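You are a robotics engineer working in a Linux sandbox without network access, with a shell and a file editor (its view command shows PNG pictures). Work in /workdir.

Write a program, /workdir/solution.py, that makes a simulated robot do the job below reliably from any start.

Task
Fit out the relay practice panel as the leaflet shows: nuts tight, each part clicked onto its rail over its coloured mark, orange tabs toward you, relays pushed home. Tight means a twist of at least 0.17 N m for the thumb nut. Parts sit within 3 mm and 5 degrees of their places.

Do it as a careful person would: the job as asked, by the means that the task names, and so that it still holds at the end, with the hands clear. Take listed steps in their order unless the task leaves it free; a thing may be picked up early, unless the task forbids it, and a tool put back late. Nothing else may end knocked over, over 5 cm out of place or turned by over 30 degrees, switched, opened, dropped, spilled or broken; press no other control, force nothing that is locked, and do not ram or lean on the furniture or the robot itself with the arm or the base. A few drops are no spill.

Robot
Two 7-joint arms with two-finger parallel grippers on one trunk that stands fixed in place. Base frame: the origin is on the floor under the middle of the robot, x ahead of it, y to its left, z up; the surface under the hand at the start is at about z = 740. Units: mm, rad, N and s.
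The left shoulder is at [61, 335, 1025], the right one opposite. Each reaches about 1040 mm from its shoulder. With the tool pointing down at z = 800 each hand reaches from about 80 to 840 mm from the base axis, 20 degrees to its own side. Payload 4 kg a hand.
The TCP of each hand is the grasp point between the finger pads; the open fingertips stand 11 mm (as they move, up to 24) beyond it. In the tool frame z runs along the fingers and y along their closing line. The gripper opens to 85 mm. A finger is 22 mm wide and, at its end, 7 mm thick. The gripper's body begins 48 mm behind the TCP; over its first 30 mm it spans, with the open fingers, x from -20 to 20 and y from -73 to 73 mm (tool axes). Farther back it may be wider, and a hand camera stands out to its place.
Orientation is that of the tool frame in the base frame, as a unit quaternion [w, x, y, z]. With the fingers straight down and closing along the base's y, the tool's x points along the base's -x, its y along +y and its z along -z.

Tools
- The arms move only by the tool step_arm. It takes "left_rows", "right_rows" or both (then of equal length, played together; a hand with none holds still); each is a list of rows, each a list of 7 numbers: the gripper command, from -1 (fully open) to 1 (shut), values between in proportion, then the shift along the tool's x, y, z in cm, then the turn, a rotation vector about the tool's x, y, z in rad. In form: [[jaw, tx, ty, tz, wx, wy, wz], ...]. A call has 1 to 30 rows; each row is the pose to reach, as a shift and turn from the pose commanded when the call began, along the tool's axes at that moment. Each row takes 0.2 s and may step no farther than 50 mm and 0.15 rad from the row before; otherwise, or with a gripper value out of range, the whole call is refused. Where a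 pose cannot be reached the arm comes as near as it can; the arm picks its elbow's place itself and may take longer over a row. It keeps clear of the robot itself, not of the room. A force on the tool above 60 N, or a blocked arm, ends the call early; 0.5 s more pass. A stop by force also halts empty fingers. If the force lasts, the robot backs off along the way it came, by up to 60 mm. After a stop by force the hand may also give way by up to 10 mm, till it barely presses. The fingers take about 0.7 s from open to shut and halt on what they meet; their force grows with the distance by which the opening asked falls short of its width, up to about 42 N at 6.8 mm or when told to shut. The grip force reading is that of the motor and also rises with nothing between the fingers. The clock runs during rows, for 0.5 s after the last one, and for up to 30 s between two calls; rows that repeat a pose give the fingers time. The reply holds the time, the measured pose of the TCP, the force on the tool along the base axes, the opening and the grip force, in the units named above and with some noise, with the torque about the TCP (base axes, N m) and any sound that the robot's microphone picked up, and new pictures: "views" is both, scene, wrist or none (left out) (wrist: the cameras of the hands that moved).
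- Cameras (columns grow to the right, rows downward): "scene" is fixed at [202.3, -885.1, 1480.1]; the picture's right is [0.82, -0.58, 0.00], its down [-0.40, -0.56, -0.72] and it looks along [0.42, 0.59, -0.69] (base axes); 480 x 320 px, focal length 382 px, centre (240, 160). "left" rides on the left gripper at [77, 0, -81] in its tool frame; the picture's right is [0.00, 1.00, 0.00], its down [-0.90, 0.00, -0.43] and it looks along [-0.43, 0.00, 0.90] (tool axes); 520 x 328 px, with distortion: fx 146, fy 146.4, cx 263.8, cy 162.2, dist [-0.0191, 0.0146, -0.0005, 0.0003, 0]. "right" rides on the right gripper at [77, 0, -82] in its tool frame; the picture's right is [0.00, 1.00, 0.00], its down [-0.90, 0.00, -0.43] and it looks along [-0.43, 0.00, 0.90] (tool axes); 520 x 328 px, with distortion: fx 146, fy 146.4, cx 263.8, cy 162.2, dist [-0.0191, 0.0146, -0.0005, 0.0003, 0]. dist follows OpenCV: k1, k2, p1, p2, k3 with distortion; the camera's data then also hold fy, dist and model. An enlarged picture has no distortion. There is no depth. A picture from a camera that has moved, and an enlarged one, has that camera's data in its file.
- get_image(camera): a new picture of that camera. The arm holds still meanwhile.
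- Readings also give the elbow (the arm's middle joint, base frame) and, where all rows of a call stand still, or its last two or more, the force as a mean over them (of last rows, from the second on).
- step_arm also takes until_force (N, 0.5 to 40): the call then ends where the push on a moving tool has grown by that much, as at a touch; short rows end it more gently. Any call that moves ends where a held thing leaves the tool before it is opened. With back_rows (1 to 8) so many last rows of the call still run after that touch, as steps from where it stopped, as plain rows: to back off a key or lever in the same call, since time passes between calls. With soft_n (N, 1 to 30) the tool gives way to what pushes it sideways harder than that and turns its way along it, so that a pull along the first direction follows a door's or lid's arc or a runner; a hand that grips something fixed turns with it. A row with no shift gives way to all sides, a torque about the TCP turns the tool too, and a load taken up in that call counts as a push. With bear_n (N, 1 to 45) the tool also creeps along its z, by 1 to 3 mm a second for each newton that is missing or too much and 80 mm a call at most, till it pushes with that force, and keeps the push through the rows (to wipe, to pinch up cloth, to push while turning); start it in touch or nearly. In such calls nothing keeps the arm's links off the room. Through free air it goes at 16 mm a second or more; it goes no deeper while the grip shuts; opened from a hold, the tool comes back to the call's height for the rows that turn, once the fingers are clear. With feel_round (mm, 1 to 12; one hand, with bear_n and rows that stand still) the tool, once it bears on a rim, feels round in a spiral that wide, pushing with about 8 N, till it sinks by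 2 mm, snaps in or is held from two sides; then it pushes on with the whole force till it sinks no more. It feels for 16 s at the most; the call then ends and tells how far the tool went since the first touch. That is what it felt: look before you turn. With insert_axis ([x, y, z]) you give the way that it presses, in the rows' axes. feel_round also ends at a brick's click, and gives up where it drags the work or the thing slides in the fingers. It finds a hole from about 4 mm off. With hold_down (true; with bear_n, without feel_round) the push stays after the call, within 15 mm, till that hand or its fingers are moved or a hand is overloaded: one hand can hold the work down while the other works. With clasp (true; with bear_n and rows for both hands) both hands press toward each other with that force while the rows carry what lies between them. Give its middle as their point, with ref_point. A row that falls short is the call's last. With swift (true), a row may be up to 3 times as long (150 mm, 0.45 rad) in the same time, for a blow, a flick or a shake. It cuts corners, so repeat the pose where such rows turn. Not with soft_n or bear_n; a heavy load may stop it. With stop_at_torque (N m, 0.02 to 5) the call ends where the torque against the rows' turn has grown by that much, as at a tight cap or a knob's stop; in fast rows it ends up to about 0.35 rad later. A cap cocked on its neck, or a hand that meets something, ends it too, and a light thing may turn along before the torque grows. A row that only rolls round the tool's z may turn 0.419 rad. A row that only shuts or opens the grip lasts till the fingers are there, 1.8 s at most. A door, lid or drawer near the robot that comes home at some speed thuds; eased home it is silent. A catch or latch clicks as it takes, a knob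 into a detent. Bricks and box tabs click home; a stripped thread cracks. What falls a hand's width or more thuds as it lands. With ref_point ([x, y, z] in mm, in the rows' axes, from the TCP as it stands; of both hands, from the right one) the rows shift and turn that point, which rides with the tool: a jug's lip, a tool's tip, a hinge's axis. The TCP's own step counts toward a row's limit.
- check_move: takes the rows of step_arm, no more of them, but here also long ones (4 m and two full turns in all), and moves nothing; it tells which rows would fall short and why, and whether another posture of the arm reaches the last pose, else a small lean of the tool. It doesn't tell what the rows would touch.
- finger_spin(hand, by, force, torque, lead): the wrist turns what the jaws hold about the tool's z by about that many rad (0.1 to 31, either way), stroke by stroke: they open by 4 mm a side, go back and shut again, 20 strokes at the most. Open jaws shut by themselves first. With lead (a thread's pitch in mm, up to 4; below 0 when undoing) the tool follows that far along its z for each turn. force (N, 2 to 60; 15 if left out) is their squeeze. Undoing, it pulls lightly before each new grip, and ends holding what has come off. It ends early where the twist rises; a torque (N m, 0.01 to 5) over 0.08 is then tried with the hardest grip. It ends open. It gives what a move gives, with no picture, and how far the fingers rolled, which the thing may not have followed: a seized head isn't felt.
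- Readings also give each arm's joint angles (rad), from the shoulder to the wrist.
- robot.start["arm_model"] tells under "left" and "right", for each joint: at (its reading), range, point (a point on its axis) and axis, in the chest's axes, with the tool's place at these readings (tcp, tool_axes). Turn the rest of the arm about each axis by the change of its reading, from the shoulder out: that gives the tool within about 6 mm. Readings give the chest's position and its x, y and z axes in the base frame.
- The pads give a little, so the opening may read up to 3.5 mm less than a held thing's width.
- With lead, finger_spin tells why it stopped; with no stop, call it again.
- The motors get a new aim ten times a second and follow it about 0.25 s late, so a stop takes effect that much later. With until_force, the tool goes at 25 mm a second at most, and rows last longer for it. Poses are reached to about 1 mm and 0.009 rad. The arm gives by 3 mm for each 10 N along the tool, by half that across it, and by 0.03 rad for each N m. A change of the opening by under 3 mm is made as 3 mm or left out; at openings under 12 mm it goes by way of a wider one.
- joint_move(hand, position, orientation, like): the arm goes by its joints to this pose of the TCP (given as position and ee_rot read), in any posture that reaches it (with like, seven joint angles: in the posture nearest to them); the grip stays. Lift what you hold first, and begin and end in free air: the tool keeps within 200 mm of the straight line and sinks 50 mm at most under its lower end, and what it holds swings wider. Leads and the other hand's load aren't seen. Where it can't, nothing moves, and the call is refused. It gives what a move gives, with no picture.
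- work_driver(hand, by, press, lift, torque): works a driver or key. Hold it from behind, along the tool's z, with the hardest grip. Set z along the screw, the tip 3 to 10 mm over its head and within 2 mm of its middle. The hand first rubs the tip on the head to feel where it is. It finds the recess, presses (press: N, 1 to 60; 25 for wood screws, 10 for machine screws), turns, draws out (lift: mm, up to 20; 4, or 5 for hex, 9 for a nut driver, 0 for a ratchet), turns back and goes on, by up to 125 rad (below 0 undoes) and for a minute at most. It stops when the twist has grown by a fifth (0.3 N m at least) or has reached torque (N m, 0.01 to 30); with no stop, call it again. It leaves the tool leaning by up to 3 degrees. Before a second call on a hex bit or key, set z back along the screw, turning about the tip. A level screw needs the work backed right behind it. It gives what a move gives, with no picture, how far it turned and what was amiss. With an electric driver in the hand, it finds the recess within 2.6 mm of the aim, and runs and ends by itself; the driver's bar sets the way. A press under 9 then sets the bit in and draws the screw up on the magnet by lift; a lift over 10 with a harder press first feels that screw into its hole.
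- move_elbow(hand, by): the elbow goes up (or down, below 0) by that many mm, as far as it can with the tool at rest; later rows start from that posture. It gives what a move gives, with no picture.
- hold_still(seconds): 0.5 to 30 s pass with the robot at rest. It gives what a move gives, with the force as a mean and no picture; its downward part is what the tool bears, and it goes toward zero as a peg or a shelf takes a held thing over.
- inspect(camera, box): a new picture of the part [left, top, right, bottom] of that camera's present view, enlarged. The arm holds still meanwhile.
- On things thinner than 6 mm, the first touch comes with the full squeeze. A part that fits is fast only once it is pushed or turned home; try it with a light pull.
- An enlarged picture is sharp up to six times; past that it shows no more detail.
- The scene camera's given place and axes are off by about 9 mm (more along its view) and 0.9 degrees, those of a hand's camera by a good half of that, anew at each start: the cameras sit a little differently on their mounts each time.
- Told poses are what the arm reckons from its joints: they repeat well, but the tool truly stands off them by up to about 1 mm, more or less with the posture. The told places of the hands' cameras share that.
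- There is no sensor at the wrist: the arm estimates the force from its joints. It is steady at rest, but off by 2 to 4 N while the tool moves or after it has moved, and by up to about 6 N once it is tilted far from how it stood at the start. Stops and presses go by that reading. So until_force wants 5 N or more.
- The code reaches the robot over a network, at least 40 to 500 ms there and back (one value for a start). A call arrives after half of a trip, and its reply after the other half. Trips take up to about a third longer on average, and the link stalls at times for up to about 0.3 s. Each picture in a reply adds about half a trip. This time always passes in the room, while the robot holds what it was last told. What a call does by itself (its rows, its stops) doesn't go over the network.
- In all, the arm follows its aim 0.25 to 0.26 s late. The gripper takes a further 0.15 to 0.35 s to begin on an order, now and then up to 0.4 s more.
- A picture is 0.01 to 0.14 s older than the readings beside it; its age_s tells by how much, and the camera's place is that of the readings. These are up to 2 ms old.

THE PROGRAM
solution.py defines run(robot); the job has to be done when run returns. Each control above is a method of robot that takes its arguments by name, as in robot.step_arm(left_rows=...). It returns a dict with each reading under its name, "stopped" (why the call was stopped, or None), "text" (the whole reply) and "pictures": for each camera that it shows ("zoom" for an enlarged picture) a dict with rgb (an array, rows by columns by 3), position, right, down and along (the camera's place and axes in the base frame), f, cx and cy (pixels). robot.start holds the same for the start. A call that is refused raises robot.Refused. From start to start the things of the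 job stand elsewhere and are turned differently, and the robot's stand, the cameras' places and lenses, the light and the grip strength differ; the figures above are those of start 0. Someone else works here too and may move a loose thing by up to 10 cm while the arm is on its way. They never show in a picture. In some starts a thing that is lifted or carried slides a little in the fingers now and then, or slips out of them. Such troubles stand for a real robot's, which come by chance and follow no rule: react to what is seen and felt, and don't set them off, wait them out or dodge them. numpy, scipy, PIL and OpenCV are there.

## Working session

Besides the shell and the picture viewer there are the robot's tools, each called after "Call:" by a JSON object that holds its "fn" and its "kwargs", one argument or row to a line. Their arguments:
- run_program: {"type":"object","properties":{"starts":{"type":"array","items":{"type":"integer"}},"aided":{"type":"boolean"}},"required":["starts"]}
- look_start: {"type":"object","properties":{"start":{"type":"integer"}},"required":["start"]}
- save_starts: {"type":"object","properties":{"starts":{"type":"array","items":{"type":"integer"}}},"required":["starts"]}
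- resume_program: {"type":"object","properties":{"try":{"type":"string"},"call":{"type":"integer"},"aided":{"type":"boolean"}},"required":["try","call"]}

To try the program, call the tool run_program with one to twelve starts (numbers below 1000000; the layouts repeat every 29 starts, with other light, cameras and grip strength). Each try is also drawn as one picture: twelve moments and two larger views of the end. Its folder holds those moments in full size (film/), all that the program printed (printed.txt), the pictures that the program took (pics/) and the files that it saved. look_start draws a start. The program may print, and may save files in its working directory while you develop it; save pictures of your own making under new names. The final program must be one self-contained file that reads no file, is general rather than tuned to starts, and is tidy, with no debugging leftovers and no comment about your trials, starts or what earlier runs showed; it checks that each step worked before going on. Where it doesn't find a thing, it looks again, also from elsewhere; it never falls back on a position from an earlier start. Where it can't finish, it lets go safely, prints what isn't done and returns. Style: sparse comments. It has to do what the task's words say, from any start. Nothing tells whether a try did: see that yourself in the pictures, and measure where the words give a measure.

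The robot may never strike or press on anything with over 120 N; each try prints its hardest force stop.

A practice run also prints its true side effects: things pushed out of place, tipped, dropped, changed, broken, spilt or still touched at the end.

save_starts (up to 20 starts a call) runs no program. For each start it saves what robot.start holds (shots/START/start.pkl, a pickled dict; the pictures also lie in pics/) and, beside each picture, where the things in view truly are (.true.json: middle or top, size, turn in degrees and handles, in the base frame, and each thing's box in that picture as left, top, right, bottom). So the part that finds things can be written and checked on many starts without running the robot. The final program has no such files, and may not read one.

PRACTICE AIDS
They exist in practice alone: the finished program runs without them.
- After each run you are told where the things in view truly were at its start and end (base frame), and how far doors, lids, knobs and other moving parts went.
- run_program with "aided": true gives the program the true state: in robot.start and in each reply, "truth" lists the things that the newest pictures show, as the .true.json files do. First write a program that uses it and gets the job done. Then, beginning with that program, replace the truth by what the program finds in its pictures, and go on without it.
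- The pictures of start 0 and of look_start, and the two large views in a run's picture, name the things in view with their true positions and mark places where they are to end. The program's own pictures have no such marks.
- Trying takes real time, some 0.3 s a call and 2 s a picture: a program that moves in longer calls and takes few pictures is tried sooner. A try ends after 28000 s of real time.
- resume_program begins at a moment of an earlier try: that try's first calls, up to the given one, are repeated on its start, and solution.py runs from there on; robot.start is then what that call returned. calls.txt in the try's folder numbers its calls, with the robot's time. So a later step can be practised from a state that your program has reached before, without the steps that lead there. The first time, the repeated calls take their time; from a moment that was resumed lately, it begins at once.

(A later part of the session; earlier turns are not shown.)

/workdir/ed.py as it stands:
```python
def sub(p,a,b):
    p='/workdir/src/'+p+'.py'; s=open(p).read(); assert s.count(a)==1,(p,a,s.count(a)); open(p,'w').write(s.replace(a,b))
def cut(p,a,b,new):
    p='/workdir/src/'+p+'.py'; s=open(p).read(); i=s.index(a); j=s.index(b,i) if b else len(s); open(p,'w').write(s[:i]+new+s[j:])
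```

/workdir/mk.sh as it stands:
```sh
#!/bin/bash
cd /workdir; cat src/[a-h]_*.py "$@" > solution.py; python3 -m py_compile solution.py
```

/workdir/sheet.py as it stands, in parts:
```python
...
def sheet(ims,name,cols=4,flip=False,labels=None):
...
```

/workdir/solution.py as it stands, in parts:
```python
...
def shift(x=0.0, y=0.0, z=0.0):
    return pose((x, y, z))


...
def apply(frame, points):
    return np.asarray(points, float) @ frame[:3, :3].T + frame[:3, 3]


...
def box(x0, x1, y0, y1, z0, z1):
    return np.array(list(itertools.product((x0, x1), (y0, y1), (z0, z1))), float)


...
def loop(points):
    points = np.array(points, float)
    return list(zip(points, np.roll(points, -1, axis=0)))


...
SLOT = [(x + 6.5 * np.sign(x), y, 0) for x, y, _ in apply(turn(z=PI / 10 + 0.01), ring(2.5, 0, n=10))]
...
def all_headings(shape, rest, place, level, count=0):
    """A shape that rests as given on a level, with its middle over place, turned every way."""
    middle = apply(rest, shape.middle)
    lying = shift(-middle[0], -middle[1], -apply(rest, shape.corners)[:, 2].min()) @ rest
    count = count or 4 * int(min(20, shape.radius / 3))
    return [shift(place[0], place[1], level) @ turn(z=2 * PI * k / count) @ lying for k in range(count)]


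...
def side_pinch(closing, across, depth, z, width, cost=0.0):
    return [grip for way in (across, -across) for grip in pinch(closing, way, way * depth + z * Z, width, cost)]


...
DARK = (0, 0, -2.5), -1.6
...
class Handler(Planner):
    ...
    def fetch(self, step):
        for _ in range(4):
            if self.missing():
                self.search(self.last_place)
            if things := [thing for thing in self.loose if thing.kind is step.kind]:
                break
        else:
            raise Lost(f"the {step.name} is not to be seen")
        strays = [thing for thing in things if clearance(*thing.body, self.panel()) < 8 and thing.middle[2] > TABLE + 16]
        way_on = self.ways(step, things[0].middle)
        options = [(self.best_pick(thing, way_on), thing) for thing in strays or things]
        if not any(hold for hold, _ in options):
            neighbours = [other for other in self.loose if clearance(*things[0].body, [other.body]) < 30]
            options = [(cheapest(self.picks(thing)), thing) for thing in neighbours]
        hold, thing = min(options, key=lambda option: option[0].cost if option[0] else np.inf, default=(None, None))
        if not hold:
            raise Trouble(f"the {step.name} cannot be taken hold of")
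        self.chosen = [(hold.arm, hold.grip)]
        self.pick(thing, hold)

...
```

```bash
cd /workdir && sed -n '278,286p;300,305p;995,1016p;1205,1222p' solution.py
```

```text
              [line for marks in MARKS.values() for mark in marks for line in loop(rectangle(*mark, 0))], pitch=4)
STUD = Shape([slab(3, 3, 0, STUD_TOP)])
SLOT = [(x + 6.5 * np.sign(x), y, 0) for x, y, _ in apply(turn(z=PI / 10 + 0.01), ring(2.5, 0, n=10))]
RAIL = Shape([slab(118, 13.5, 0, 1)] + both_ends(box(-118, 118, 12.5, 13.5, 1, 6.5))
             + both_ends(box(-118, 118, 12.5, 17.5, 6.5, 7.5)),
             [line for z in (0, 1) for x in (-STUD_X, STUD_X) for line in loop(ring(4, z, x))]
             + [line for z in (0, 1) for x in range(-75, 76, 25) for line in loop(apply(shift(x, 0, z), SLOT))], pitch=5)
NUT = Shape([cylinder(6.8, 0, 8.4), np.vstack([ring(11.4, 8.4), ring(11.3, 18)])],
            loop(ring(3.3, 18, n=16)) + loop(ring(4.1, 0, n=16)),
TIMER = Shape([slab(10.65, 13.75, 0, 45.6), cylinder(8.2, 45.6, 50.6, y=-4)], loop(rectangle(0, 10, 9, 2.5, 45.6)), 1.5)
CHANNEL = Shape([slab(114.5, 20, 0, 5)] + both_ends(box(-114.5, 114.5, 11, 20, 5, 11)), pitch=5)
RAIL_REST = Shape([box(x - 6, x + 6, -62, 62, 0, REST_TOP) for x in (-70, 70)] + [slab(64, 6, 0, 6)], pitch=5)
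LEAFLET = Shape([prism(210, [(0, 0), (148, 260), (160, 254), (15, 0)])[:, (1, 0, 2)], box(0, 190, -210, 210, 0, 3)], pitch=5)


                       + pinch(way, Z, 5.5 * Z, 14, corner=6.5)]
                      + [grip for grip in side_pinch(Y, X, 4, -5.5, 14) if -0.3 < grip.tool[2, 2] < 0.1],
                      twins=[turn(z=a) for a in np.arange(4) * PI / 2]),
    "circuit breaker": Kind(BREAKER, (-0.12, 0.2, 0.1), (0.12, 0.15, 0.45), ([UPRIGHT, ON_SIDE], []),
                            pinch(X, -Z, 42 * Z, 17.5) + pinch(Y, -Z, 53 * Z, 44.6, 1.5) + side_pinch(Y, X, 6, 63, 44.6),
                            guises=HALF_TURN, cues=[patch_cue(spots((-4, 0, 4), (14, 16), (67.8,)), (3, 0, 0), -0.7),
                                                    patch_cue(spots((-5.8, 0, 5.8), (-13, -11), (73, 76.5)), *DARK)]),
    "earth bar": Kind(EARTH_BAR, (-0.82, -0.39, -0.25), (0.45, 0.3, 0.6), ([ON_SIDE, UPRIGHT], []),
                      pinch(X, -Z, 13 * Z, 16) + pinch(Y, -Z, 13 * Z, 56, 1.5) + side_pinch(Y, X, 5.5, 13, 56)
                      + side_pinch(Z, X, 5.5, 22.7, 30, 1), twins=HALF_TURN),
    "red block": block_kind((0.9, 0.13, -0.9), (0.5, 0.3, 0.8)),
    "grey block": block_kind((-0.15, 0.24, -0.17), (0.12, 0.15, 0.5)),
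    "blue block": block_kind((-0.63, 0.75, -0.45), (0.35, 0.35, 0.6)),
    "narrow black base": base_kind(NARROW_BASE, (-0.06, 0.11, -1.3), (0.15, 0.2, 0.5)),
    "blue base": base_kind(NARROW_BASE, (-0.58, 0.72, -0.48), (0.35, 0.35, 0.6)),
    "wide black base": base_kind(WIDE_BASE, (-0.06, 0.11, -1.3), (0.15, 0.2, 0.5)),
    "grey base": base_kind(WIDE_BASE, (-0.13, 0.22, -0.3), (0.15, 0.2, 0.35)),
    "clear relay": relay_kind(CLEAR_RELAY, (-0.04, 0.09, -0.48), (0.15, 0.2, 0.6), patch_cue(
        np.vstack([spots((-10.3, 0, 10.3), (-11, -3, 2.5, 11), (0, 3)), spots((-5, 5), (-13.25, 13.25), (3,))]), *DARK)),
    "amber relay": relay_kind(AMBER_RELAY, (0.3, -0.55, -0.62), (0.2, 0.35, 0.6),
                              patch_cue(spots((-9, -2, 2, 9), (-11, -3, 2.5, 11), (0,)), (-2, 2, -1), -0.2)),
    "timer": relay_kind(TIMER, (-0.085, 0.075, 0.25), (0.1, 0.15, 0.4), patch_cue(


def fallen_parts(shape, place, views, count=150):
    """Poses for a small part that may lie in any way at all."""
    slants = [turn(x=np.arccos(1 - 2 * k / count)) @ turn(z=2.4 * k) for k in range(count + 1)]
    slants = [slant @ pose(-shape.middle) for slant in slants if np.ptp(apply(slant, shape.corners)[:, 2]) < 80]
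    frames = [frame for slant in slants for frame in all_headings(shape, slant, place, place[2] + lowest([(shape, slant)]))]
    for view in views[:2]:
        for frame in match(shape, frames, view, 14 + shape.radius / 4, keep=16, finest=1.7):
            ray = unit(apply(frame, shape.middle) - view.camera[:3, 3])
            frame = max((pose(d * ray) @ frame for d in range(-20, 21, 4)), key=lambda f: edge_score(shape, f, views, 2))
            for reach in (4, 2.5):
                frame = fit(shape, frame, views, FREE, reach=reach)[0]
            yield frame


def find_tumbled(kind, place, views, known, patch=None):
    """A thing that has fallen on the known things near a place, or None. patch: its pixels in the last picture."""
```

```bash
cd /workdir && python3 - <<'E'
from ed import *
sub('b_shapes', "loop(apply(shift(x, 0, z), SLOT))], pitch=5)", "loop(apply(shift(x, 0, z), SLOT))],\n             pitch=5)")
sub('b_shapes', "(15, 0)])[:, (1, 0, 2)], box(0, 190", "(15, 0)])[:, (1, 0, 2)],\n                 box(0, 190")
sub('d_kinds', "44.6, 1.5) + side_pinch(Y, X, 6, 63, 44.6),", "44.6, 1.5)\n                            + side_pinch(Y, X, 6, 63, 44.6),")
sub('d_kinds', "(-13.25, 13.25), (3,))]), *DARK)),", "(-13.25, 13.25), (3,))]),\n        *DARK)),")
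sub('e_survey', "    frames = [frame for slant in slants for frame in all_headings(", "    frames = [frame for slant in slants\n              for frame in all_headings(")
sub('e_survey', "for d in range(-20, 21, 4)), key=lambda f", "for d in range(-20, 21, 4)),\n                        key=lambda f")
sub('h_work', "strays = [thing for thing in things if clearance", "strays = [thing for thing in things\n                  if clearance")
E
./mk.sh; awk 'length>120{print FNR": "length": "$0}' solution.py; wc -l solution.py; grep -n "open(\|pickle\|imwrite\|print(" solution.py; rm -rf src_v6; cp -r src src_v6
```

```text
2168 solution.py
1088:def footprint(items, margin=0.0):
1281:        rest = (mask & ~footprint([thing.body for thing in found], 17)).astype(np.float32)
1465:        leaflet = find_leaflet((clutter > 0.7) & (depth_in(self.top) > 3) & ~footprint(self.panel(), 15))
1471:        shown = (depth_in(self.top) > 3) & ~np.isnan(clutter) & ~footprint(known, 6)
1493:            mask &= ~footprint([patch, thing.body] if thing else [patch], 9)
1610:        free = np.minimum(depth_in(~footprint(self.obstacles(without))), depth_in(self.top) - 45)
1717:        blocked = footprint(self.fixtures + [thing.body for thing in self.loose])
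2165:        print(f"Stopped: {trouble}. Not done:", "; ".join(name for name, _ in jobs))
2167:        print("The panel is fitted out.")
```

Call:
{"fn": "run_program", "kwargs": {
  "starts": [46,47,58,61,62,63,64,65,68,72]
}}

```text
start 46: the program ran to its end; ended at 2401 s after 1122 calls; force stops 0; side effects: none; picture: runs/030_start46/film.png
truly, at the start (base frame, mm): perforated plate middle [508.0, 56.0, 760.0], turned -91.0 degrees; mounting rail middle [458.0, 256.0, 760.0], turned 1.0 degrees; mounting rail middle [457.0, 326.0, 760.0], turned 1.0 degrees; thumb nut middle [401.0, 477.0, 749.0], turned 3.0 degrees; thumb nut middle [362.0, 549.0, 749.0], turned 116.0 degrees; thumb nut middle [435.0, 410.0, 749.0], turned 110.0 degrees; thumb nut middle [345.0, 193.0, 749.0], turned 120.0 degrees; wide black relay base middle [341.0, -284.0, 754.0], turned -44.0 degrees; narrow black relay base middle [360.0, -1.0, 751.0], turned -161.0 degrees; grey relay base middle [396.0, -488.0, 754.0], turned 45.0 degrees; blue relay base middle [559.0, -306.0, 751.0], turned 3.0 degrees; circuit breaker middle [658.0, 392.0, 778.0], turned -114.0 degrees; earth bar middle [643.0, 300.0, 748.0], turned 107.0 degrees; grey terminal block middle [576.0, -210.0, 746.0], turned -145.0 degrees; blue terminal block middle [579.0, -116.0, 746.0], turned 174.0 degrees; red terminal block middle [387.0, -175.0, 746.0], turned 101.0 degrees
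truly, at the end (base frame, mm): perforated plate middle [508.0, 58.0, 760.0], turned -91.0 degrees; mounting rail middle [461.0, 59.0, 767.0], turned 89.0 degrees; mounting rail middle [555.0, 57.0, 767.0], turned 89.0 degrees; thumb nut middle [463.0, 167.0, 773.0], turned 165.0 degrees; thumb nut middle [557.0, 165.0, 773.0], turned 4.0 degrees; thumb nut middle [553.0, -51.0, 773.0], turned 90.0 degrees; thumb nut middle [459.0, -49.0, 773.0], turned 94.0 degrees; wide black relay base middle [457.0, 38.0, 777.0], turned -91.0 degrees; narrow black relay base middle [459.0, 127.0, 777.0], turned -92.0 degrees; grey relay base middle [457.0, -9.0, 777.0], turned -91.0 degrees; blue relay base middle [458.0, 84.0, 777.0], turned -91.0 degrees; circuit breaker middle [556.0, 127.0, 801.0], turned -91.0 degrees; earth bar middle [554.0, -9.0, 782.0], turned 89.0 degrees; grey terminal block middle [555.0, 64.0, 786.0], turned 88.0 degrees; blue terminal block middle [554.0, 38.0, 786.0], turned 89.0 degrees; red terminal block middle [555.0, 77.0, 786.0], turned 88.0 degrees
The panel is fitted out.

start 47: the program ran to its end; ended at 2580 s after 1103 calls; force stops 0; side effects: none; picture: runs/030_start47/film.png
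truly, at the start (base frame, mm): perforated plate middle [477.0, 100.0, 760.0], turned -89.0 degrees; mounting rail middle [488.0, 298.0, 760.0], turned 13.0 degrees; mounting rail middle [473.0, 367.0, 760.0], turned 13.0 degrees; thumb nut middle [317.0, 434.0, 749.0], turned 28.0 degrees; thumb nut middle [648.0, 422.0, 749.0], turned 41.0 degrees; thumb nut middle [362.0, 518.0, 749.0], turned 33.0 degrees; thumb nut middle [406.0, 459.0, 749.0], turned 97.0 degrees; wide black relay base middle [394.0, -278.0, 754.0], turned -72.0 degrees; narrow black relay base middle [458.0, -375.0, 751.0], turned -108.0 degrees; grey relay base middle [769.0, -134.0, 754.0], turned -91.0 degrees; blue relay base middle [371.0, -151.0, 751.0], turned -121.0 degrees; circuit breaker middle [567.0, 470.0, 778.0], turned -57.0 degrees; earth bar middle [616.0, 570.0, 748.0], turned 153.0 degrees; grey terminal block middle [553.0, -80.0, 746.0], turned 95.0 degrees; blue terminal block middle [343.0, -361.0, 746.0], turned -120.0 degrees; red terminal block middle [567.0, -337.0, 746.0], turned -148.0 degrees
truly, at the end (base frame, mm): perforated plate middle [478.0, 101.0, 760.0], turned -89.0 degrees; mounting rail middle [431.0, 100.0, 767.0], turned 91.0 degrees; mounting rail middle [525.0, 101.0, 767.0], turned -89.0 degrees; thumb nut middle [527.0, -7.0, 773.0], turned 35.0 degrees; thumb nut middle [433.0, -8.0, 773.0], turned 115.0 degrees; thumb nut middle [523.0, 209.0, 773.0], turned 42.0 degrees; thumb nut middle [429.0, 208.0, 773.0], turned 21.0 degrees; wide black relay base middle [428.0, 79.0, 777.0], turned -89.0 degrees; narrow black relay base middle [427.0, 168.0, 777.0], turned -89.0 degrees; grey relay base middle [429.0, 32.0, 777.0], turned -89.0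 degrees; blue relay base middle [427.0, 125.0, 777.0], turned -89.0 degrees; circuit breaker middle [523.0, 171.0, 801.0], turned -89.0 degrees; earth bar middle [526.0, 35.0, 782.0], turned 91.0 degrees; grey terminal block middle [525.0, 108.0, 786.0], turned 91.0 degrees; blue terminal block middle [525.0, 82.0, 786.0], turned 91.0 degrees; red terminal block middle [524.0, 121.0, 786.0], turned 91.0 degrees
The panel is fitted out.

start 58: the program ran to its end; ended at 2553 s after 1116 calls; force stops 0; side effects: none; picture: runs/030_start58/film.png
truly, at the start (base frame, mm): perforated plate middle [524.0, -74.0, 760.0], turned 12.0 degrees; mounting rail middle [597.0, 98.0, 760.0], turned -2.0 degrees; mounting rail middle [600.0, 167.0, 760.0], turned -2.0 degrees; thumb nut middle [516.0, 390.0, 749.0], turned 127.0 degrees; thumb nut middle [548.0, 307.0, 749.0], turned 28.0 degrees; thumb nut middle [699.0, 19.0, 749.0], turned -180.0 degrees; thumb nut middle [479.0, 271.0, 749.0], turned 16.0 degrees; wide black relay base middle [746.0, -584.0, 754.0], turned -25.0 degrees; narrow black relay base middle [743.0, -59.0, 751.0], turned -164.0 degrees; grey relay base middle [493.0, -503.0, 754.0], turned 59.0 degrees; blue relay base middle [443.0, -403.0, 751.0], turned 127.0 degrees; circuit breaker middle [664.0, 266.0, 778.0], turned -80.0 degrees; earth bar middle [691.0, 349.0, 748.0], turned -58.0 degrees; grey terminal block middle [471.0, -297.0, 746.0], turned 85.0 degrees; blue terminal block middle [823.0, -378.0, 746.0], turned -180.0 degrees; red terminal block middle [673.0, -307.0, 746.0], turned 82.0 degrees
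truly, at the end (base frame, mm): perforated plate middle [529.0, -96.0, 760.0], turned -87.0 degrees; mounting rail middle [575.0, -94.0, 767.0], turned 93.0 degrees; mounting rail middle [481.0, -100.0, 767.0], turned -87.0 degrees; thumb nut middle [570.0, 14.0, 773.0], turned -66.0 degrees; thumb nut middle [476.0, 9.0, 773.0], turned 85.0 degrees; thumb nut middle [582.0, -202.0, 773.0], turned 10.0 degrees; thumb nut middle [488.0, -207.0, 773.0], turned -82.0 degrees; wide black relay base middle [480.0, -120.0, 777.0], turned -86.0 degrees; narrow black relay base middle [475.0, -31.0, 777.0], turned -86.0 degrees; grey relay base middle [483.0, -167.0, 777.0], turned -87.0 degrees; blue relay base middle [478.0, -74.0, 777.0], turned -87.0 degrees; circuit breaker middle [572.0, -24.0, 801.0], turned -87.0 degrees; earth bar middle [580.0, -160.0, 782.0], turned -87.0 degrees; grey terminal block middle [575.0, -87.0, 786.0], turned -87.0 degrees; blue terminal block middle [577.0, -113.0, 786.0], turned 93.0 degrees; red terminal block middle [575.0, -74.0, 786.0], turned 93.0 degrees
The panel is fitted out.

start 61: the program ran to its end; ended at 2552 s after 1117 calls; force stops 0; side effects: none; picture: runs/030_start61/film.png
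truly, at the start (base frame, mm): perforated plate middle [505.0, -6.0, 760.0], turned -94.0 degrees; mounting rail middle [492.0, 203.0, 760.0], turned -9.0 degrees; mounting rail middle [503.0, 272.0, 760.0], turned -9.0 degrees; thumb nut middle [334.0, 420.0, 749.0], turned -169.0 degrees; thumb nut middle [317.0, 522.0, 749.0], turned 29.0 degrees; thumb nut middle [352.0, 277.0, 749.0], turned -157.0 degrees; thumb nut middle [504.0, 432.0, 749.0], turned 41.0 degrees; wide black relay base middle [346.0, -130.0, 754.0], turned -15.0 degrees; narrow black relay base middle [568.0, -202.0, 751.0], turned 108.0 degrees; grey relay base middle [388.0, -469.0, 754.0], turned 149.0 degrees; blue relay base middle [420.0, -224.0, 751.0], turned -176.0 degrees; circuit breaker middle [534.0, 350.0, 778.0], turned -88.0 degrees; earth bar middle [598.0, 410.0, 748.0], turned -93.0 degrees; grey terminal block middle [635.0, -186.0, 746.0], turned -29.0 degrees; blue terminal block middle [552.0, -475.0, 746.0], turned 11.0 degrees; red terminal block middle [395.0, -332.0, 746.0], turned -14.0 degrees
truly, at the end (base frame, mm): perforated plate middle [501.0, -6.0, 760.0], turned -93.0 degrees; mounting rail middle [454.0, -4.0, 767.0], turned -92.0 degrees; mounting rail middle [549.0, -8.0, 767.0], turned -92.0 degrees; thumb nut middle [544.0, -115.0, 773.0], turned 126.0 degrees; thumb nut middle [553.0, 100.0, 773.0], turned 118.0 degrees; thumb nut middle [450.0, -111.0, 773.0], turned -109.0 degrees; thumb nut middle [459.0, 104.0, 773.0], turned -22.0 degrees; wide black relay base middle [451.0, -24.0, 777.0], turned -93.0 degrees; narrow black relay base middle [455.0, 65.0, 777.0], turned -92.0 degrees; grey relay base middle [449.0, -71.0, 777.0],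 turned -93.0 degrees; blue relay base middle [453.0, 22.0, 777.0], turned -92.0 degrees; circuit breaker middle [552.0, 62.0, 801.0], turned -92.0 degrees; earth bar middle [546.0, -73.0, 782.0], turned 87.0 degrees; grey terminal block middle [548.0, -14.0, 786.0], turned 88.0 degrees; blue terminal block middle [548.0, -27.0, 786.0], turned 87.0 degrees; red terminal block middle [549.0, 12.0, 786.0], turned 88.0 degrees
The panel is fitted out.

start 62: the program ran to its end; ended at 2322 s after 1088 calls; force stops 0; side effects: none; picture: runs/030_start62/film.png
truly, at the start (base frame, mm): perforated plate middle [480.0, 90.0, 760.0], turned -90.0 degrees; mounting rail middle [498.0, 300.0, 760.0], turned 2.0 degrees; mounting rail middle [496.0, 370.0, 760.0], turned 2.0 degrees; thumb nut middle [368.0, 248.0, 749.0], turned 77.0 degrees; thumb nut middle [682.0, 340.0, 749.0], turned 56.0 degrees; thumb nut middle [425.0, 542.0, 749.0], turned 160.0 degrees; thumb nut middle [294.0, 491.0, 749.0], turned 41.0 degrees; wide black relay base middle [392.0, -416.0, 754.0], turned -160.0 degrees; narrow black relay base middle [414.0, -99.0, 751.0], turned 144.0 degrees; grey relay base middle [384.0, -302.0, 754.0], turned -81.0 degrees; blue relay base middle [618.0, -198.0, 751.0], turned -69.0 degrees; circuit breaker middle [562.0, 467.0, 778.0], turned -100.0 degrees; earth bar middle [448.0, 463.0, 748.0], turned 72.0 degrees; grey terminal block middle [338.0, -124.0, 746.0], turned -3.0 degrees; blue terminal block middle [330.0, -201.0, 746.0], turned 179.0 degrees; red terminal block middle [304.0, -289.0, 746.0], turned -18.0 degrees
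truly, at the end (base frame, mm): perforated plate middle [480.0, 92.0, 760.0], turned -91.0 degrees; mounting rail middle [433.0, 92.0, 767.0], turned -91.0 degrees; mounting rail middle [527.0, 92.0, 767.0], turned 89.0 degrees; thumb nut middle [432.0, -15.0, 773.0], turned -134.0 degrees; thumb nut middle [526.0, -16.0, 773.0], turned -133.0 degrees; thumb nut middle [528.0, 200.0, 773.0], turned 95.0 degrees; thumb nut middle [434.0, 201.0, 773.0], turned -44.0 degrees; wide black relay base middle [430.0, 72.0, 777.0], turned -91.0 degrees; narrow black relay base middle [431.0, 161.0, 777.0], turned -90.0 degrees; grey relay base middle [430.0, 25.0, 777.0], turned -91.0 degrees; blue relay base middle [431.0, 118.0, 777.0], turned -90.0 degrees; circuit breaker middle [528.0, 162.0, 801.0], turned -90.0 degrees; earth bar middle [527.0, 26.0, 782.0], turned 89.0 degrees; grey terminal block middle [527.0, 98.0, 786.0], turned 89.0 degrees; blue terminal block middle [527.0, 72.0, 786.0], turned 90.0 degrees; red terminal block middle [528.0, 111.0, 786.0], turned 89.0 degrees
The panel is fitted out.

start 63: the program ran to its end; ended at 2405 s after 1188 calls; force stops 0; side effects: none; picture: runs/030_start63/film.png
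truly, at the start (base frame, mm): perforated plate middle [478.0, -25.0, 760.0], turned -89.0 degrees; mounting rail middle [478.0, 179.0, 760.0], turned -12.0 degrees; mounting rail middle [493.0, 247.0, 760.0], turned -12.0 degrees; thumb nut middle [691.0, 303.0, 749.0], turned 153.0 degrees; thumb nut middle [462.0, 454.0, 749.0], turned -170.0 degrees; thumb nut middle [521.0, 508.0, 749.0], turned -77.0 degrees; thumb nut middle [314.0, 219.0, 749.0], turned 24.0 degrees; wide black relay base middle [323.0, -107.0, 754.0], turned 162.0 degrees; narrow black relay base middle [307.0, 78.0, 751.0], turned -32.0 degrees; grey relay base middle [322.0, -384.0, 754.0], turned -3.0 degrees; blue relay base middle [343.0, -504.0, 751.0], turned 164.0 degrees; circuit breaker middle [593.0, 378.0, 778.0], turned -104.0 degrees; earth bar middle [357.0, 499.0, 748.0], turned 94.0 degrees; grey terminal block middle [572.0, -323.0, 746.0], turned 49.0 degrees; blue terminal block middle [400.0, -397.0, 746.0], turned 24.0 degrees; red terminal block middle [368.0, -204.0, 746.0], turned -167.0 degrees
truly, at the end (base frame, mm): perforated plate middle [478.0, -23.0, 760.0], turned -89.0 degrees; mounting rail middle [526.0, -23.0, 767.0], turned -89.0 degrees; mounting rail middle [431.0, -25.0, 767.0], turned 90.0 degrees; thumb nut middle [527.0, -131.0, 773.0], turned -153.0 degrees; thumb nut middle [430.0, 84.0, 773.0], turned 179.0 degrees; thumb nut middle [524.0, 85.0, 773.0], turned 89.0 degrees; thumb nut middle [433.0, -132.0, 773.0], turned 176.0 degrees; wide black relay base middle [429.0, -45.0, 777.0], turned -90.0 degrees; narrow black relay base middle [428.0, 44.0, 777.0], turned -89.0 degrees; grey relay base middle [429.0, -92.0, 777.0], turned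 -89.0 degrees; blue relay base middle [428.0, 1.0, 777.0], turned -89.0 degrees; circuit breaker middle [525.0, 47.0, 801.0], turned -89.0 degrees; earth bar middle [526.0, -89.0, 782.0], turned 91.0 degrees; grey terminal block middle [525.0, -16.0, 786.0], turned 91.0 degrees; blue terminal block middle [526.0, -42.0, 786.0], turned -89.0 degrees; red terminal block middle [525.0, -3.0, 786.0], turned 91.0 degrees
The panel is fitted out.

start 64: the program ran to its end; ended at 2889 s after 1305 calls; force stops 0; side effects: none; picture: runs/030_start64/film.png
truly, at the start (base frame, mm): perforated plate middle [630.0, -101.0, 760.0], turned -87.0 degrees; mounting rail middle [635.0, 91.0, 760.0], turned -2.0 degrees; mounting rail middle [637.0, 161.0, 760.0], turned -2.0 degrees; thumb nut middle [797.0, 84.0, 749.0], turned -72.0 degrees; thumb nut middle [608.0, 443.0, 749.0], turned 48.0 degrees; thumb nut middle [505.0, 246.0, 749.0], turned 10.0 degrees; thumb nut middle [490.0, 13.0, 749.0], turned -11.0 degrees; wide black relay base middle [479.0, -192.0, 754.0], turned 17.0 degrees; narrow black relay base middle [519.0, -280.0, 754.0], turned -102.0 degrees; grey relay base middle [649.0, -579.0, 754.0], turned -146.0 degrees; blue relay base middle [538.0, -338.0, 754.0], turned -74.0 degrees; circuit breaker middle [649.0, 284.0, 778.0], turned -60.0 degrees; earth bar middle [743.0, 282.0, 748.0], turned -137.0 degrees; grey terminal block middle [743.0, -288.0, 746.0], turned -57.0 degrees; blue terminal block middle [790.0, -367.0, 746.0], turned -113.0 degrees; red terminal block middle [566.0, -441.0, 746.0], turned 131.0 degrees
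truly, at the end (base frame, mm): perforated plate middle [629.0, -101.0, 760.0], turned -89.0 degrees; mounting rail middle [676.0, -100.0, 767.0], turned 92.0 degrees; mounting rail middle [582.0, -102.0, 767.0], turned -88.0 degrees; thumb nut middle [585.0, -210.0, 773.0], turned -83.0 degrees; thumb nut middle [673.0, 8.0, 773.0], turned 144.0 degrees; thumb nut middle [579.0, 6.0, 773.0], turned -35.0 degrees; thumb nut middle [679.0, -208.0, 773.0], turned -68.0 degrees; wide black relay base middle [579.0, -123.0, 777.0], turned -88.0 degrees; narrow black relay base middle [577.0, -34.0, 777.0], turned -88.0 degrees; grey relay base middle [581.0, -170.0, 777.0], turned -89.0 degrees; blue relay base middle [578.0, -77.0, 777.0], turned -89.0 degrees; circuit breaker middle [674.0, -30.0, 801.0], turned -88.0 degrees; earth bar middle [678.0, -166.0, 782.0], turned 91.0 degrees; grey terminal block middle [676.0, -93.0, 786.0], turned 90.0 degrees; blue terminal block middle [676.0, -119.0, 786.0], turned 91.0 degrees; red terminal block middle [675.0, -80.0, 786.0], turned -89.0 degrees
The panel is fitted out.

start 65: the program ran to its end; ended at 2430 s after 1101 calls; force stops 0; side effects: none; picture: runs/030_start65/film.png
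truly, at the start (base frame, mm): perforated plate middle [584.0, 78.0, 760.0], turned 98.0 degrees; mounting rail middle [539.0, 298.0, 760.0], turned 6.0 degrees; mounting rail middle [531.0, 367.0, 760.0], turned 6.0 degrees; thumb nut middle [412.0, 563.0, 749.0], turned -125.0 degrees; thumb nut middle [471.0, 454.0, 749.0], turned -5.0 degrees; thumb nut middle [605.0, 592.0, 749.0], turned 114.0 degrees; thumb nut middle [553.0, 610.0, 749.0], turned -44.0 degrees; wide black relay base middle [438.0, -419.0, 754.0], turned -101.0 degrees; narrow black relay base middle [398.0, -82.0, 751.0], turned -13.0 degrees; grey relay base middle [344.0, -196.0, 754.0], turned -1.0 degrees; blue relay base middle [406.0, 85.0, 751.0], turned -123.0 degrees; circuit breaker middle [582.0, 489.0, 778.0], turned -56.0 degrees; earth bar middle [677.0, 463.0, 748.0], turned -5.0 degrees; grey terminal block middle [424.0, 11.0, 746.0], turned 92.0 degrees; blue terminal block middle [745.0, -168.0, 746.0], turned -131.0 degrees; red terminal block middle [660.0, -246.0, 746.0], turned -170.0 degrees
truly, at the end (base frame, mm): perforated plate middle [573.0, 100.0, 760.0], turned -92.0 degrees; mounting rail middle [619.0, 98.0, 767.0], turned 88.0 degrees; mounting rail middle [525.0, 101.0, 767.0], turned 88.0 degrees; thumb nut middle [616.0, -10.0, 773.0], turned 8.0 degrees; thumb nut middle [522.0, -6.0, 773.0], turned 175.0 degrees; thumb nut middle [529.0, 209.0, 773.0], turned -43.0 degrees; thumb nut middle [623.0, 206.0, 773.0], turned -89.0 degrees; wide black relay base middle [522.0, 81.0, 777.0], turned -92.0 degrees; narrow black relay base middle [525.0, 170.0, 777.0], turned -92.0 degrees; grey relay base middle [520.0, 34.0, 777.0], turned -92.0 degrees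; blue relay base middle [523.0, 127.0, 777.0], turned -92.0 degrees; circuit breaker middle [622.0, 168.0, 801.0], turned -92.0 degrees; earth bar middle [617.0, 32.0, 782.0], turned 88.0 degrees; grey terminal block middle [620.0, 105.0, 786.0], turned 88.0 degrees; blue terminal block middle [619.0, 79.0, 786.0], turned 88.0 degrees; red terminal block middle [620.0, 118.0, 786.0], turned 88.0 degrees
The panel is fitted out.

start 68: the program ran to its end; ended at 2581 s after 1085 calls; force stops 0; side effects: none; picture: runs/030_start68/film.png
truly, at the start (base frame, mm): perforated plate middle [530.0, 90.0, 760.0], turned -90.0 degrees; mounting rail middle [556.0, 272.0, 760.0], turned 4.0 degrees; mounting rail middle [551.0, 341.0, 760.0], turned 4.0 degrees; thumb nut middle [415.0, 604.0, 749.0], turned -38.0 degrees; thumb nut middle [387.0, 386.0, 749.0], turned 148.0 degrees; thumb nut middle [543.0, 582.0, 749.0], turned 142.0 degrees; thumb nut middle [606.0, 413.0, 749.0], turned 70.0 degrees; wide black relay base middle [723.0, -340.0, 754.0], turned 53.0 degrees; narrow black relay base middle [367.0, 6.0, 751.0], turned -19.0 degrees; grey relay base middle [392.0, -280.0, 754.0], turned -104.0 degrees; blue relay base middle [449.0, -181.0, 751.0], turned -72.0 degrees; circuit breaker middle [610.0, 483.0, 778.0], turned -63.0 degrees; earth bar middle [486.0, 478.0, 748.0], turned -170.0 degrees; grey terminal block middle [625.0, -163.0, 746.0], turned -158.0 degrees; blue terminal block middle [709.0, -178.0, 746.0], turned -21.0 degrees; red terminal block middle [397.0, -393.0, 746.0], turned -79.0 degrees
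truly, at the end (base frame, mm): perforated plate middle [529.0, 90.0, 760.0], turned -91.0 degrees; mounting rail middle [576.0, 89.0, 767.0], turned 89.0 degrees; mounting rail middle [482.0, 91.0, 767.0], turned 89.0 degrees; thumb nut middle [577.0, 197.0, 773.0], turned -54.0 degrees; thumb nut middle [481.0, -18.0, 773.0], turned -163.0 degrees; thumb nut middle [483.0, 198.0, 773.0], turned 6.0 degrees; thumb nut middle [575.0, -19.0, 773.0], turned -131.0 degrees; wide black relay base middle [479.0, 69.0, 777.0], turned -91.0 degrees; narrow black relay base middle [480.0, 158.0, 777.0], turned -91.0 degrees; grey relay base middle [478.0, 22.0, 777.0], turned -91.0 degrees; blue relay base middle [479.0, 115.0, 777.0], turned -91.0 degrees; circuit breaker middle [577.0, 159.0, 801.0], turned -91.0 degrees; earth bar middle [575.0, 23.0, 782.0], turned -91.0 degrees; grey terminal block middle [576.0, 96.0, 786.0], turned -91.0 degrees; blue terminal block middle [576.0, 70.0, 786.0], turned 90.0 degrees; red terminal block middle [576.0, 109.0, 786.0], turned 89.0 degrees
The panel is fitted out.

start 72: the program ran to its end; ended at 2254 s after 1130 calls; force stops 0; side effects: none; picture: runs/030_start72/film.png
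truly, at the start (base frame, mm): perforated plate middle [471.0, -6.0, 760.0], turned -68.0 degrees; mounting rail middle [468.0, 212.0, 760.0], turned 0.0 degrees; mounting rail middle [468.0, 282.0, 760.0], turned 0.0 degrees; thumb nut middle [326.0, 405.0, 749.0], turned 101.0 degrees; thumb nut middle [531.0, 461.0, 749.0], turned 51.0 degrees; thumb nut middle [320.0, 204.0, 749.0], turned 174.0 degrees; thumb nut middle [377.0, 437.0, 749.0], turned -158.0 degrees; wide black relay base middle [360.0, -312.0, 754.0], turned -106.0 degrees; narrow black relay base middle [377.0, -480.0, 751.0], turned -174.0 degrees; grey relay base middle [296.0, -416.0, 754.0], turned 0.0 degrees; blue relay base middle [415.0, -219.0, 751.0], turned 13.0 degrees; circuit breaker middle [487.0, 361.0, 778.0], turned -101.0 degrees; earth bar middle [699.0, 300.0, 748.0], turned -137.0 degrees; grey terminal block middle [552.0, -340.0, 746.0], turned -173.0 degrees; blue terminal block middle [558.0, -412.0, 746.0], turned 83.0 degrees; red terminal block middle [648.0, -473.0, 746.0], turned 76.0 degrees
truly, at the end (base frame, mm): perforated plate middle [476.0, -7.0, 760.0], turned -87.0 degrees; mounting rail middle [523.0, -4.0, 767.0], turned 93.0 degrees; mounting rail middle [430.0, -9.0, 767.0], turned 93.0 degrees; thumb nut middle [529.0, -112.0, 773.0], turned 176.0 degrees; thumb nut middle [517.0, 104.0, 773.0], turned -5.0 degrees; thumb nut middle [435.0, -117.0, 773.0], turned -126.0 degrees; thumb nut middle [423.0, 98.0, 773.0], turned -174.0 degrees; wide black relay base middle [427.0, -31.0, 777.0], turned -87.0 degrees; narrow black relay base middle [422.0, 58.0, 777.0], turned -87.0 degrees; grey relay base middle [430.0, -77.0, 777.0], turned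 -87.0 degrees; blue relay base middle [425.0, 15.0, 777.0], turned -87.0 degrees; circuit breaker middle [519.0, 66.0, 801.0], turned -87.0 degrees; earth bar middle [527.0, -70.0, 782.0], turned 95.0 degrees; grey terminal block middle [523.0, -11.0, 786.0], turned -87.0 degrees; blue terminal block middle [524.0, -23.0, 786.0], turned -86.0 degrees; red terminal block middle [522.0, 15.0, 786.0], turned 94.0 degrees
The panel is fitted out.
```

```bash
cd /workdir; ls runs/030_start46 runs/030_start46/film; ls runs/030_start46/pics | tail -8; tail -12 runs/030_start46/calls.txt | cut -c1-220; cat runs/030_start46/printed.txt | head; cat sheet.py
```

```text
runs/030_start46:
calls.txt
film
film.png
pics
printed.txt
solution.py

runs/030_start46/film:
00_0s.png
01_33s.png
02_105s.png
03_152s.png
04_244s.png
05_342s.png
06_798s.png
07_1195s.png
08_1493s.png
09_1750s.png
10_2154s.png
11_2401s.png
983_zoom.json
983_zoom.png
985_zoom.json
985_zoom.png
991_zoom.json
991_zoom.png
999_zoom.json
999_zoom.png
1111 2381.0 s step_arm
1112 2382.3 s step_arm
1113 2383.5 s step_arm
1114 2384.8 s step_arm
1115 2386.1 s step_arm
1116 2387.6 s step_arm
1117 2389.1 s step_arm
1118 2390.9 s step_arm
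1119 2391.8 s inspect
1120 2392.3 s inspect
1121 2398.5 s step_arm
1122 2400.9 s joint_move
The panel is fitted out.
import pickle,sys,numpy as np,cv2
def sheet(ims,name,cols=4,flip=False,labels=None):
    h=max(i.shape[0] for i in ims); w=max(i.shape[1] for i in ims)
    rows=(len(ims)+cols-1)//cols; W=np.zeros((rows*h,cols*w,3),np.uint8)
    for k,i in enumerate(ims):
        i=np.ascontiguousarray(i[::-1,::-1] if flip else i).copy()
        cv2.putText(i,str(labels[k] if labels else k),(3,14),0,.5,(255,0,255),1)
        W[k//cols*h:k//cols*h+i.shape[0],k%cols*w:k%cols*w+i.shape[1]]=i
    cv2.imwrite(name,W[...,::-1])
```

View /workdir/runs/030_start65/film.png

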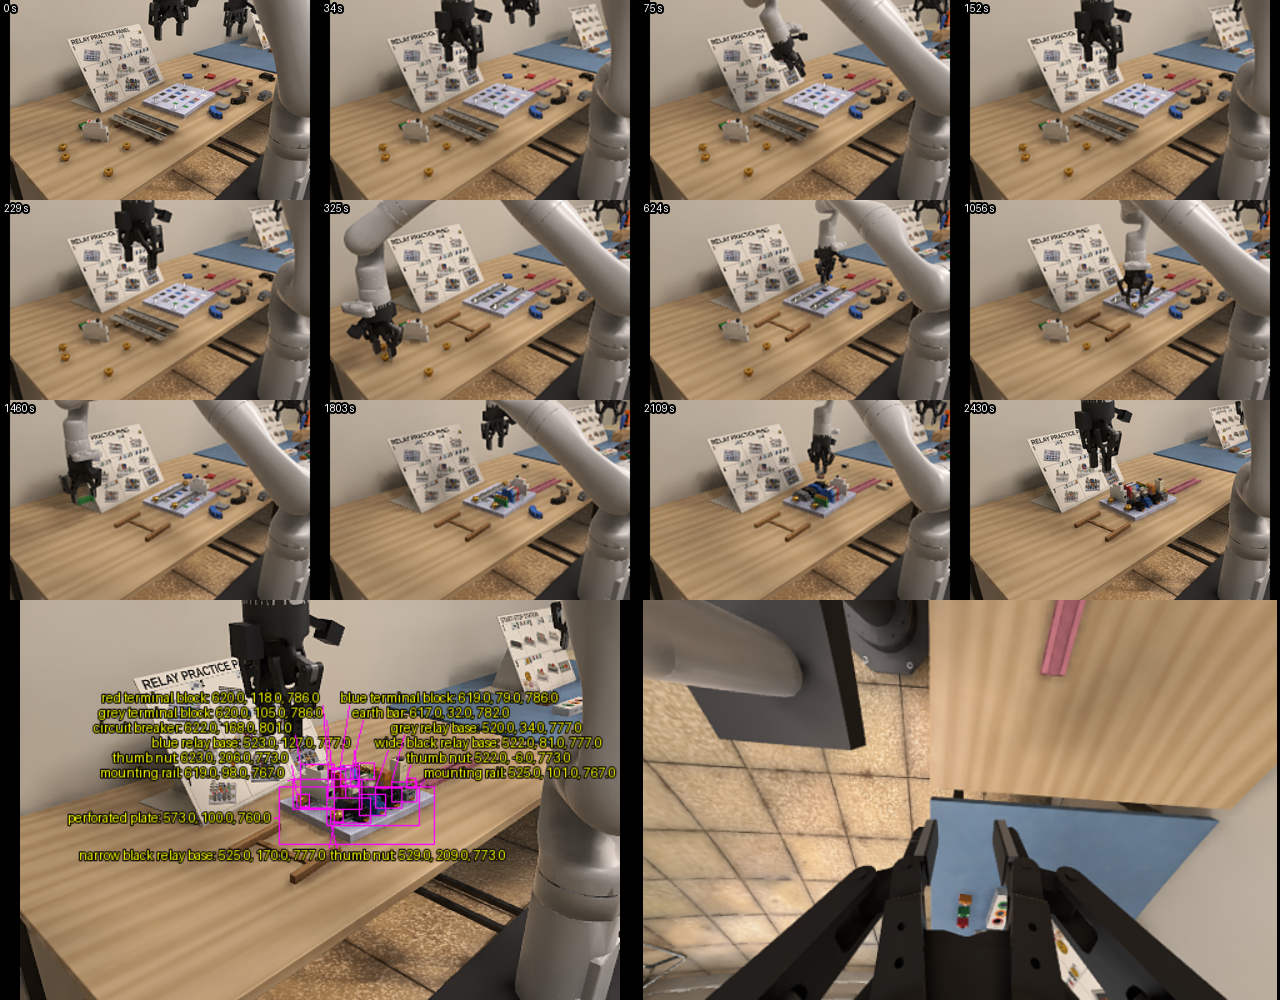

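```bash
cd /workdir && cat > last.py <<'E'
import sys,glob,os,cv2,numpy as np
from sheet import sheet
pre=sys.argv[1]; back=int(sys.argv[2]) if len(sys.argv)>2 else 2
ims=[];lab=[]
for d in sorted(glob.glob(f'runs/{pre}_start*')):
    fs=sorted(glob.glob(d+'/pics/*_zoom.png'),key=lambda f:int(os.path.basename(f).split('_')[0]))
    f=fs[-back]
    ims.append(cv2.imread(f)[...,::-1]); lab.append(d.split('_')[-1]+' '+os.path.basename(f))
sheet(ims,f'v/last{back}.png',cols=3,flip=True,labels=lab)
E
python3 last.py 030 2; python3 last.py 030 1; cut -d' ' -f4- runs/030_start46/calls.txt | sort | uniq -c
```

```text
     16 finger_spin
     10 hold_still
    379 inspect
      9 joint_move
    708 step_arm
```

View /workdir/v/last2.png

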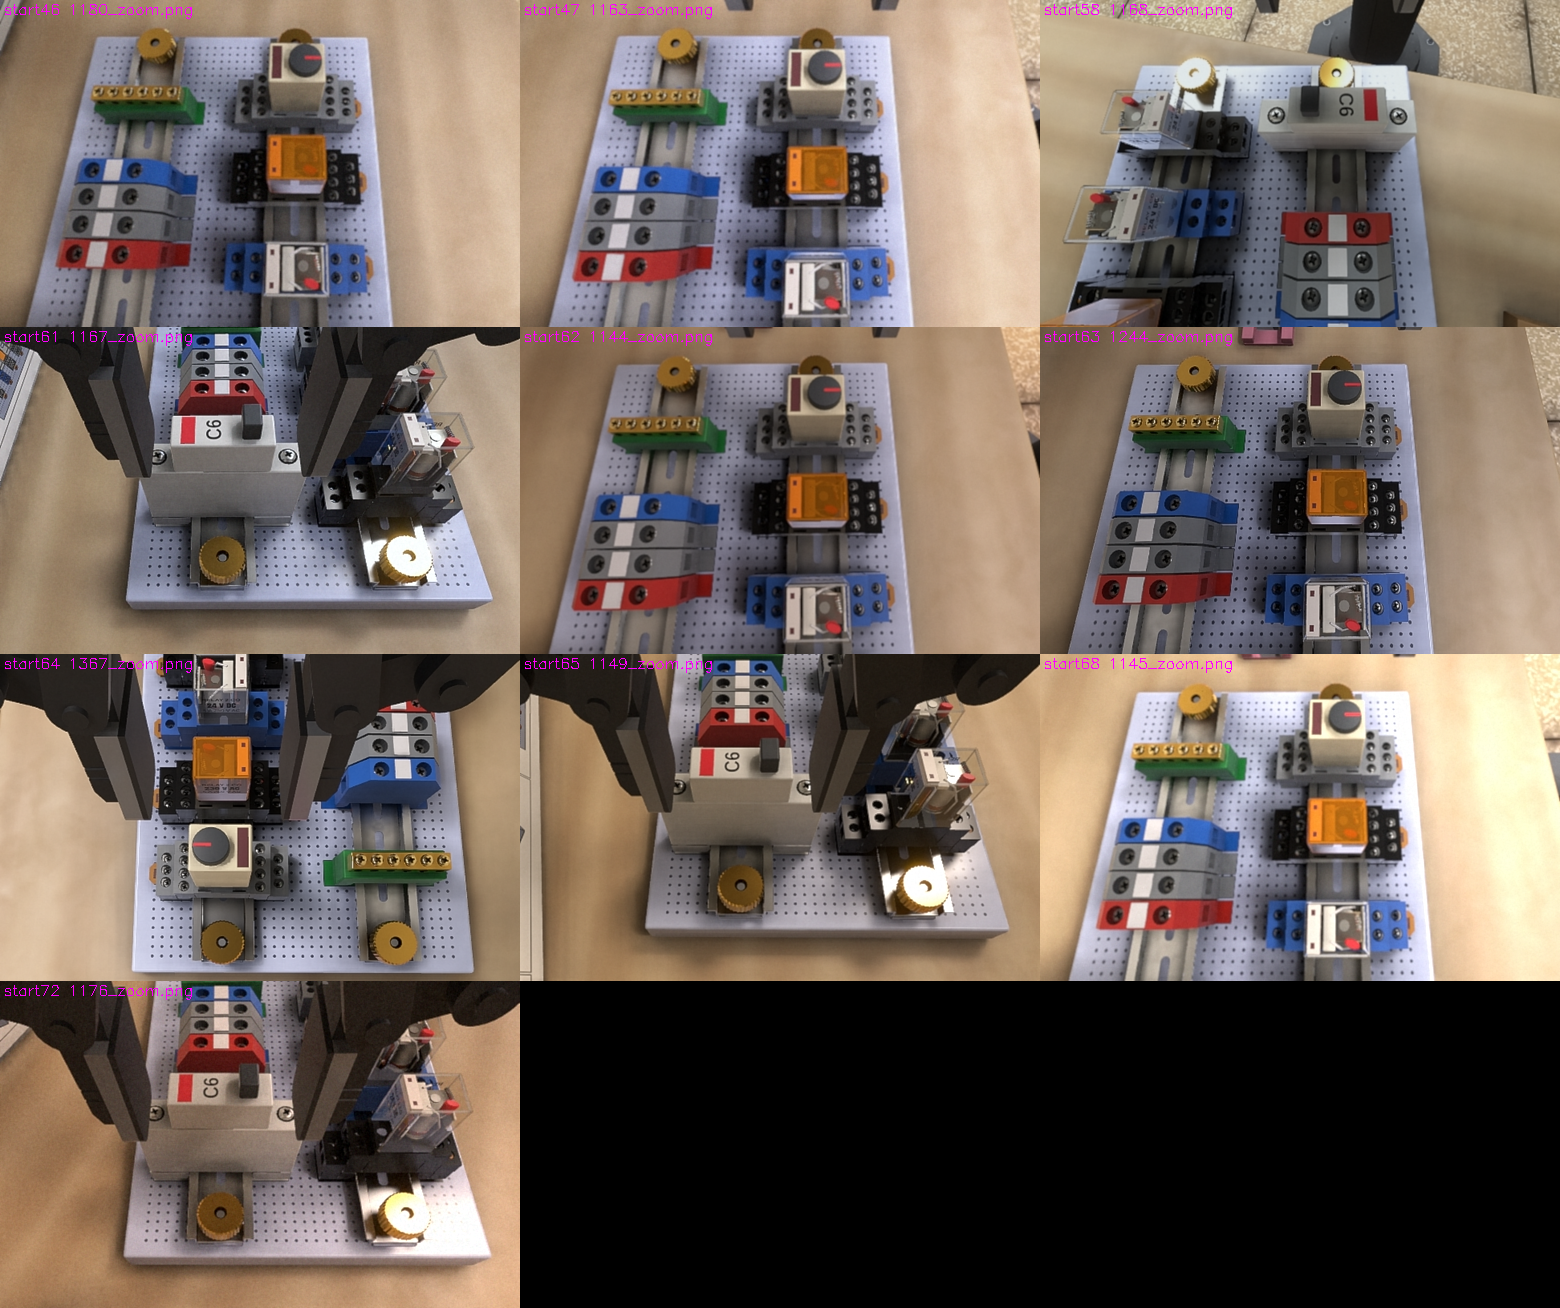

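```bash
cd /workdir && grep -n "\.rest(" solution.py; for d in runs/030_start*; do echo $d $(grep hold_still $d/calls.txt | cut -d' ' -f1 | tr '\n' ' ') spins $(grep -c finger_spin $d/calls.txt); done
```

```text
1427:                arm.rest()
1788:            arm.rest()
runs/030_start46 46 49 52 55 58 62 65 68 71 74 spins 16
runs/030_start47 46 49 52 55 58 63 66 69 72 75 spins 17
runs/030_start58 48 51 54 57 60 64 67 70 73 76 338 339 spins 16
runs/030_start61 46 49 52 55 58 62 65 68 71 74 401 402 spins 17
runs/030_start62 46 49 52 55 58 63 66 69 72 75 spins 17
runs/030_start63 47 50 53 56 59 63 66 69 72 75 539 540 628 629 1080 1081 spins 16
runs/030_start64 48 51 54 57 60 64 67 70 73 76 190 191 429 430 453 454 479 480 711 712 spins 17
runs/030_start65 46 49 52 55 58 62 65 68 71 74 spins 16
runs/030_start68 47 50 53 56 59 63 66 69 72 75 spins 16
runs/030_start72 46 49 52 55 58 61 65 68 71 74 77 540 541 555 556 spins 16
```

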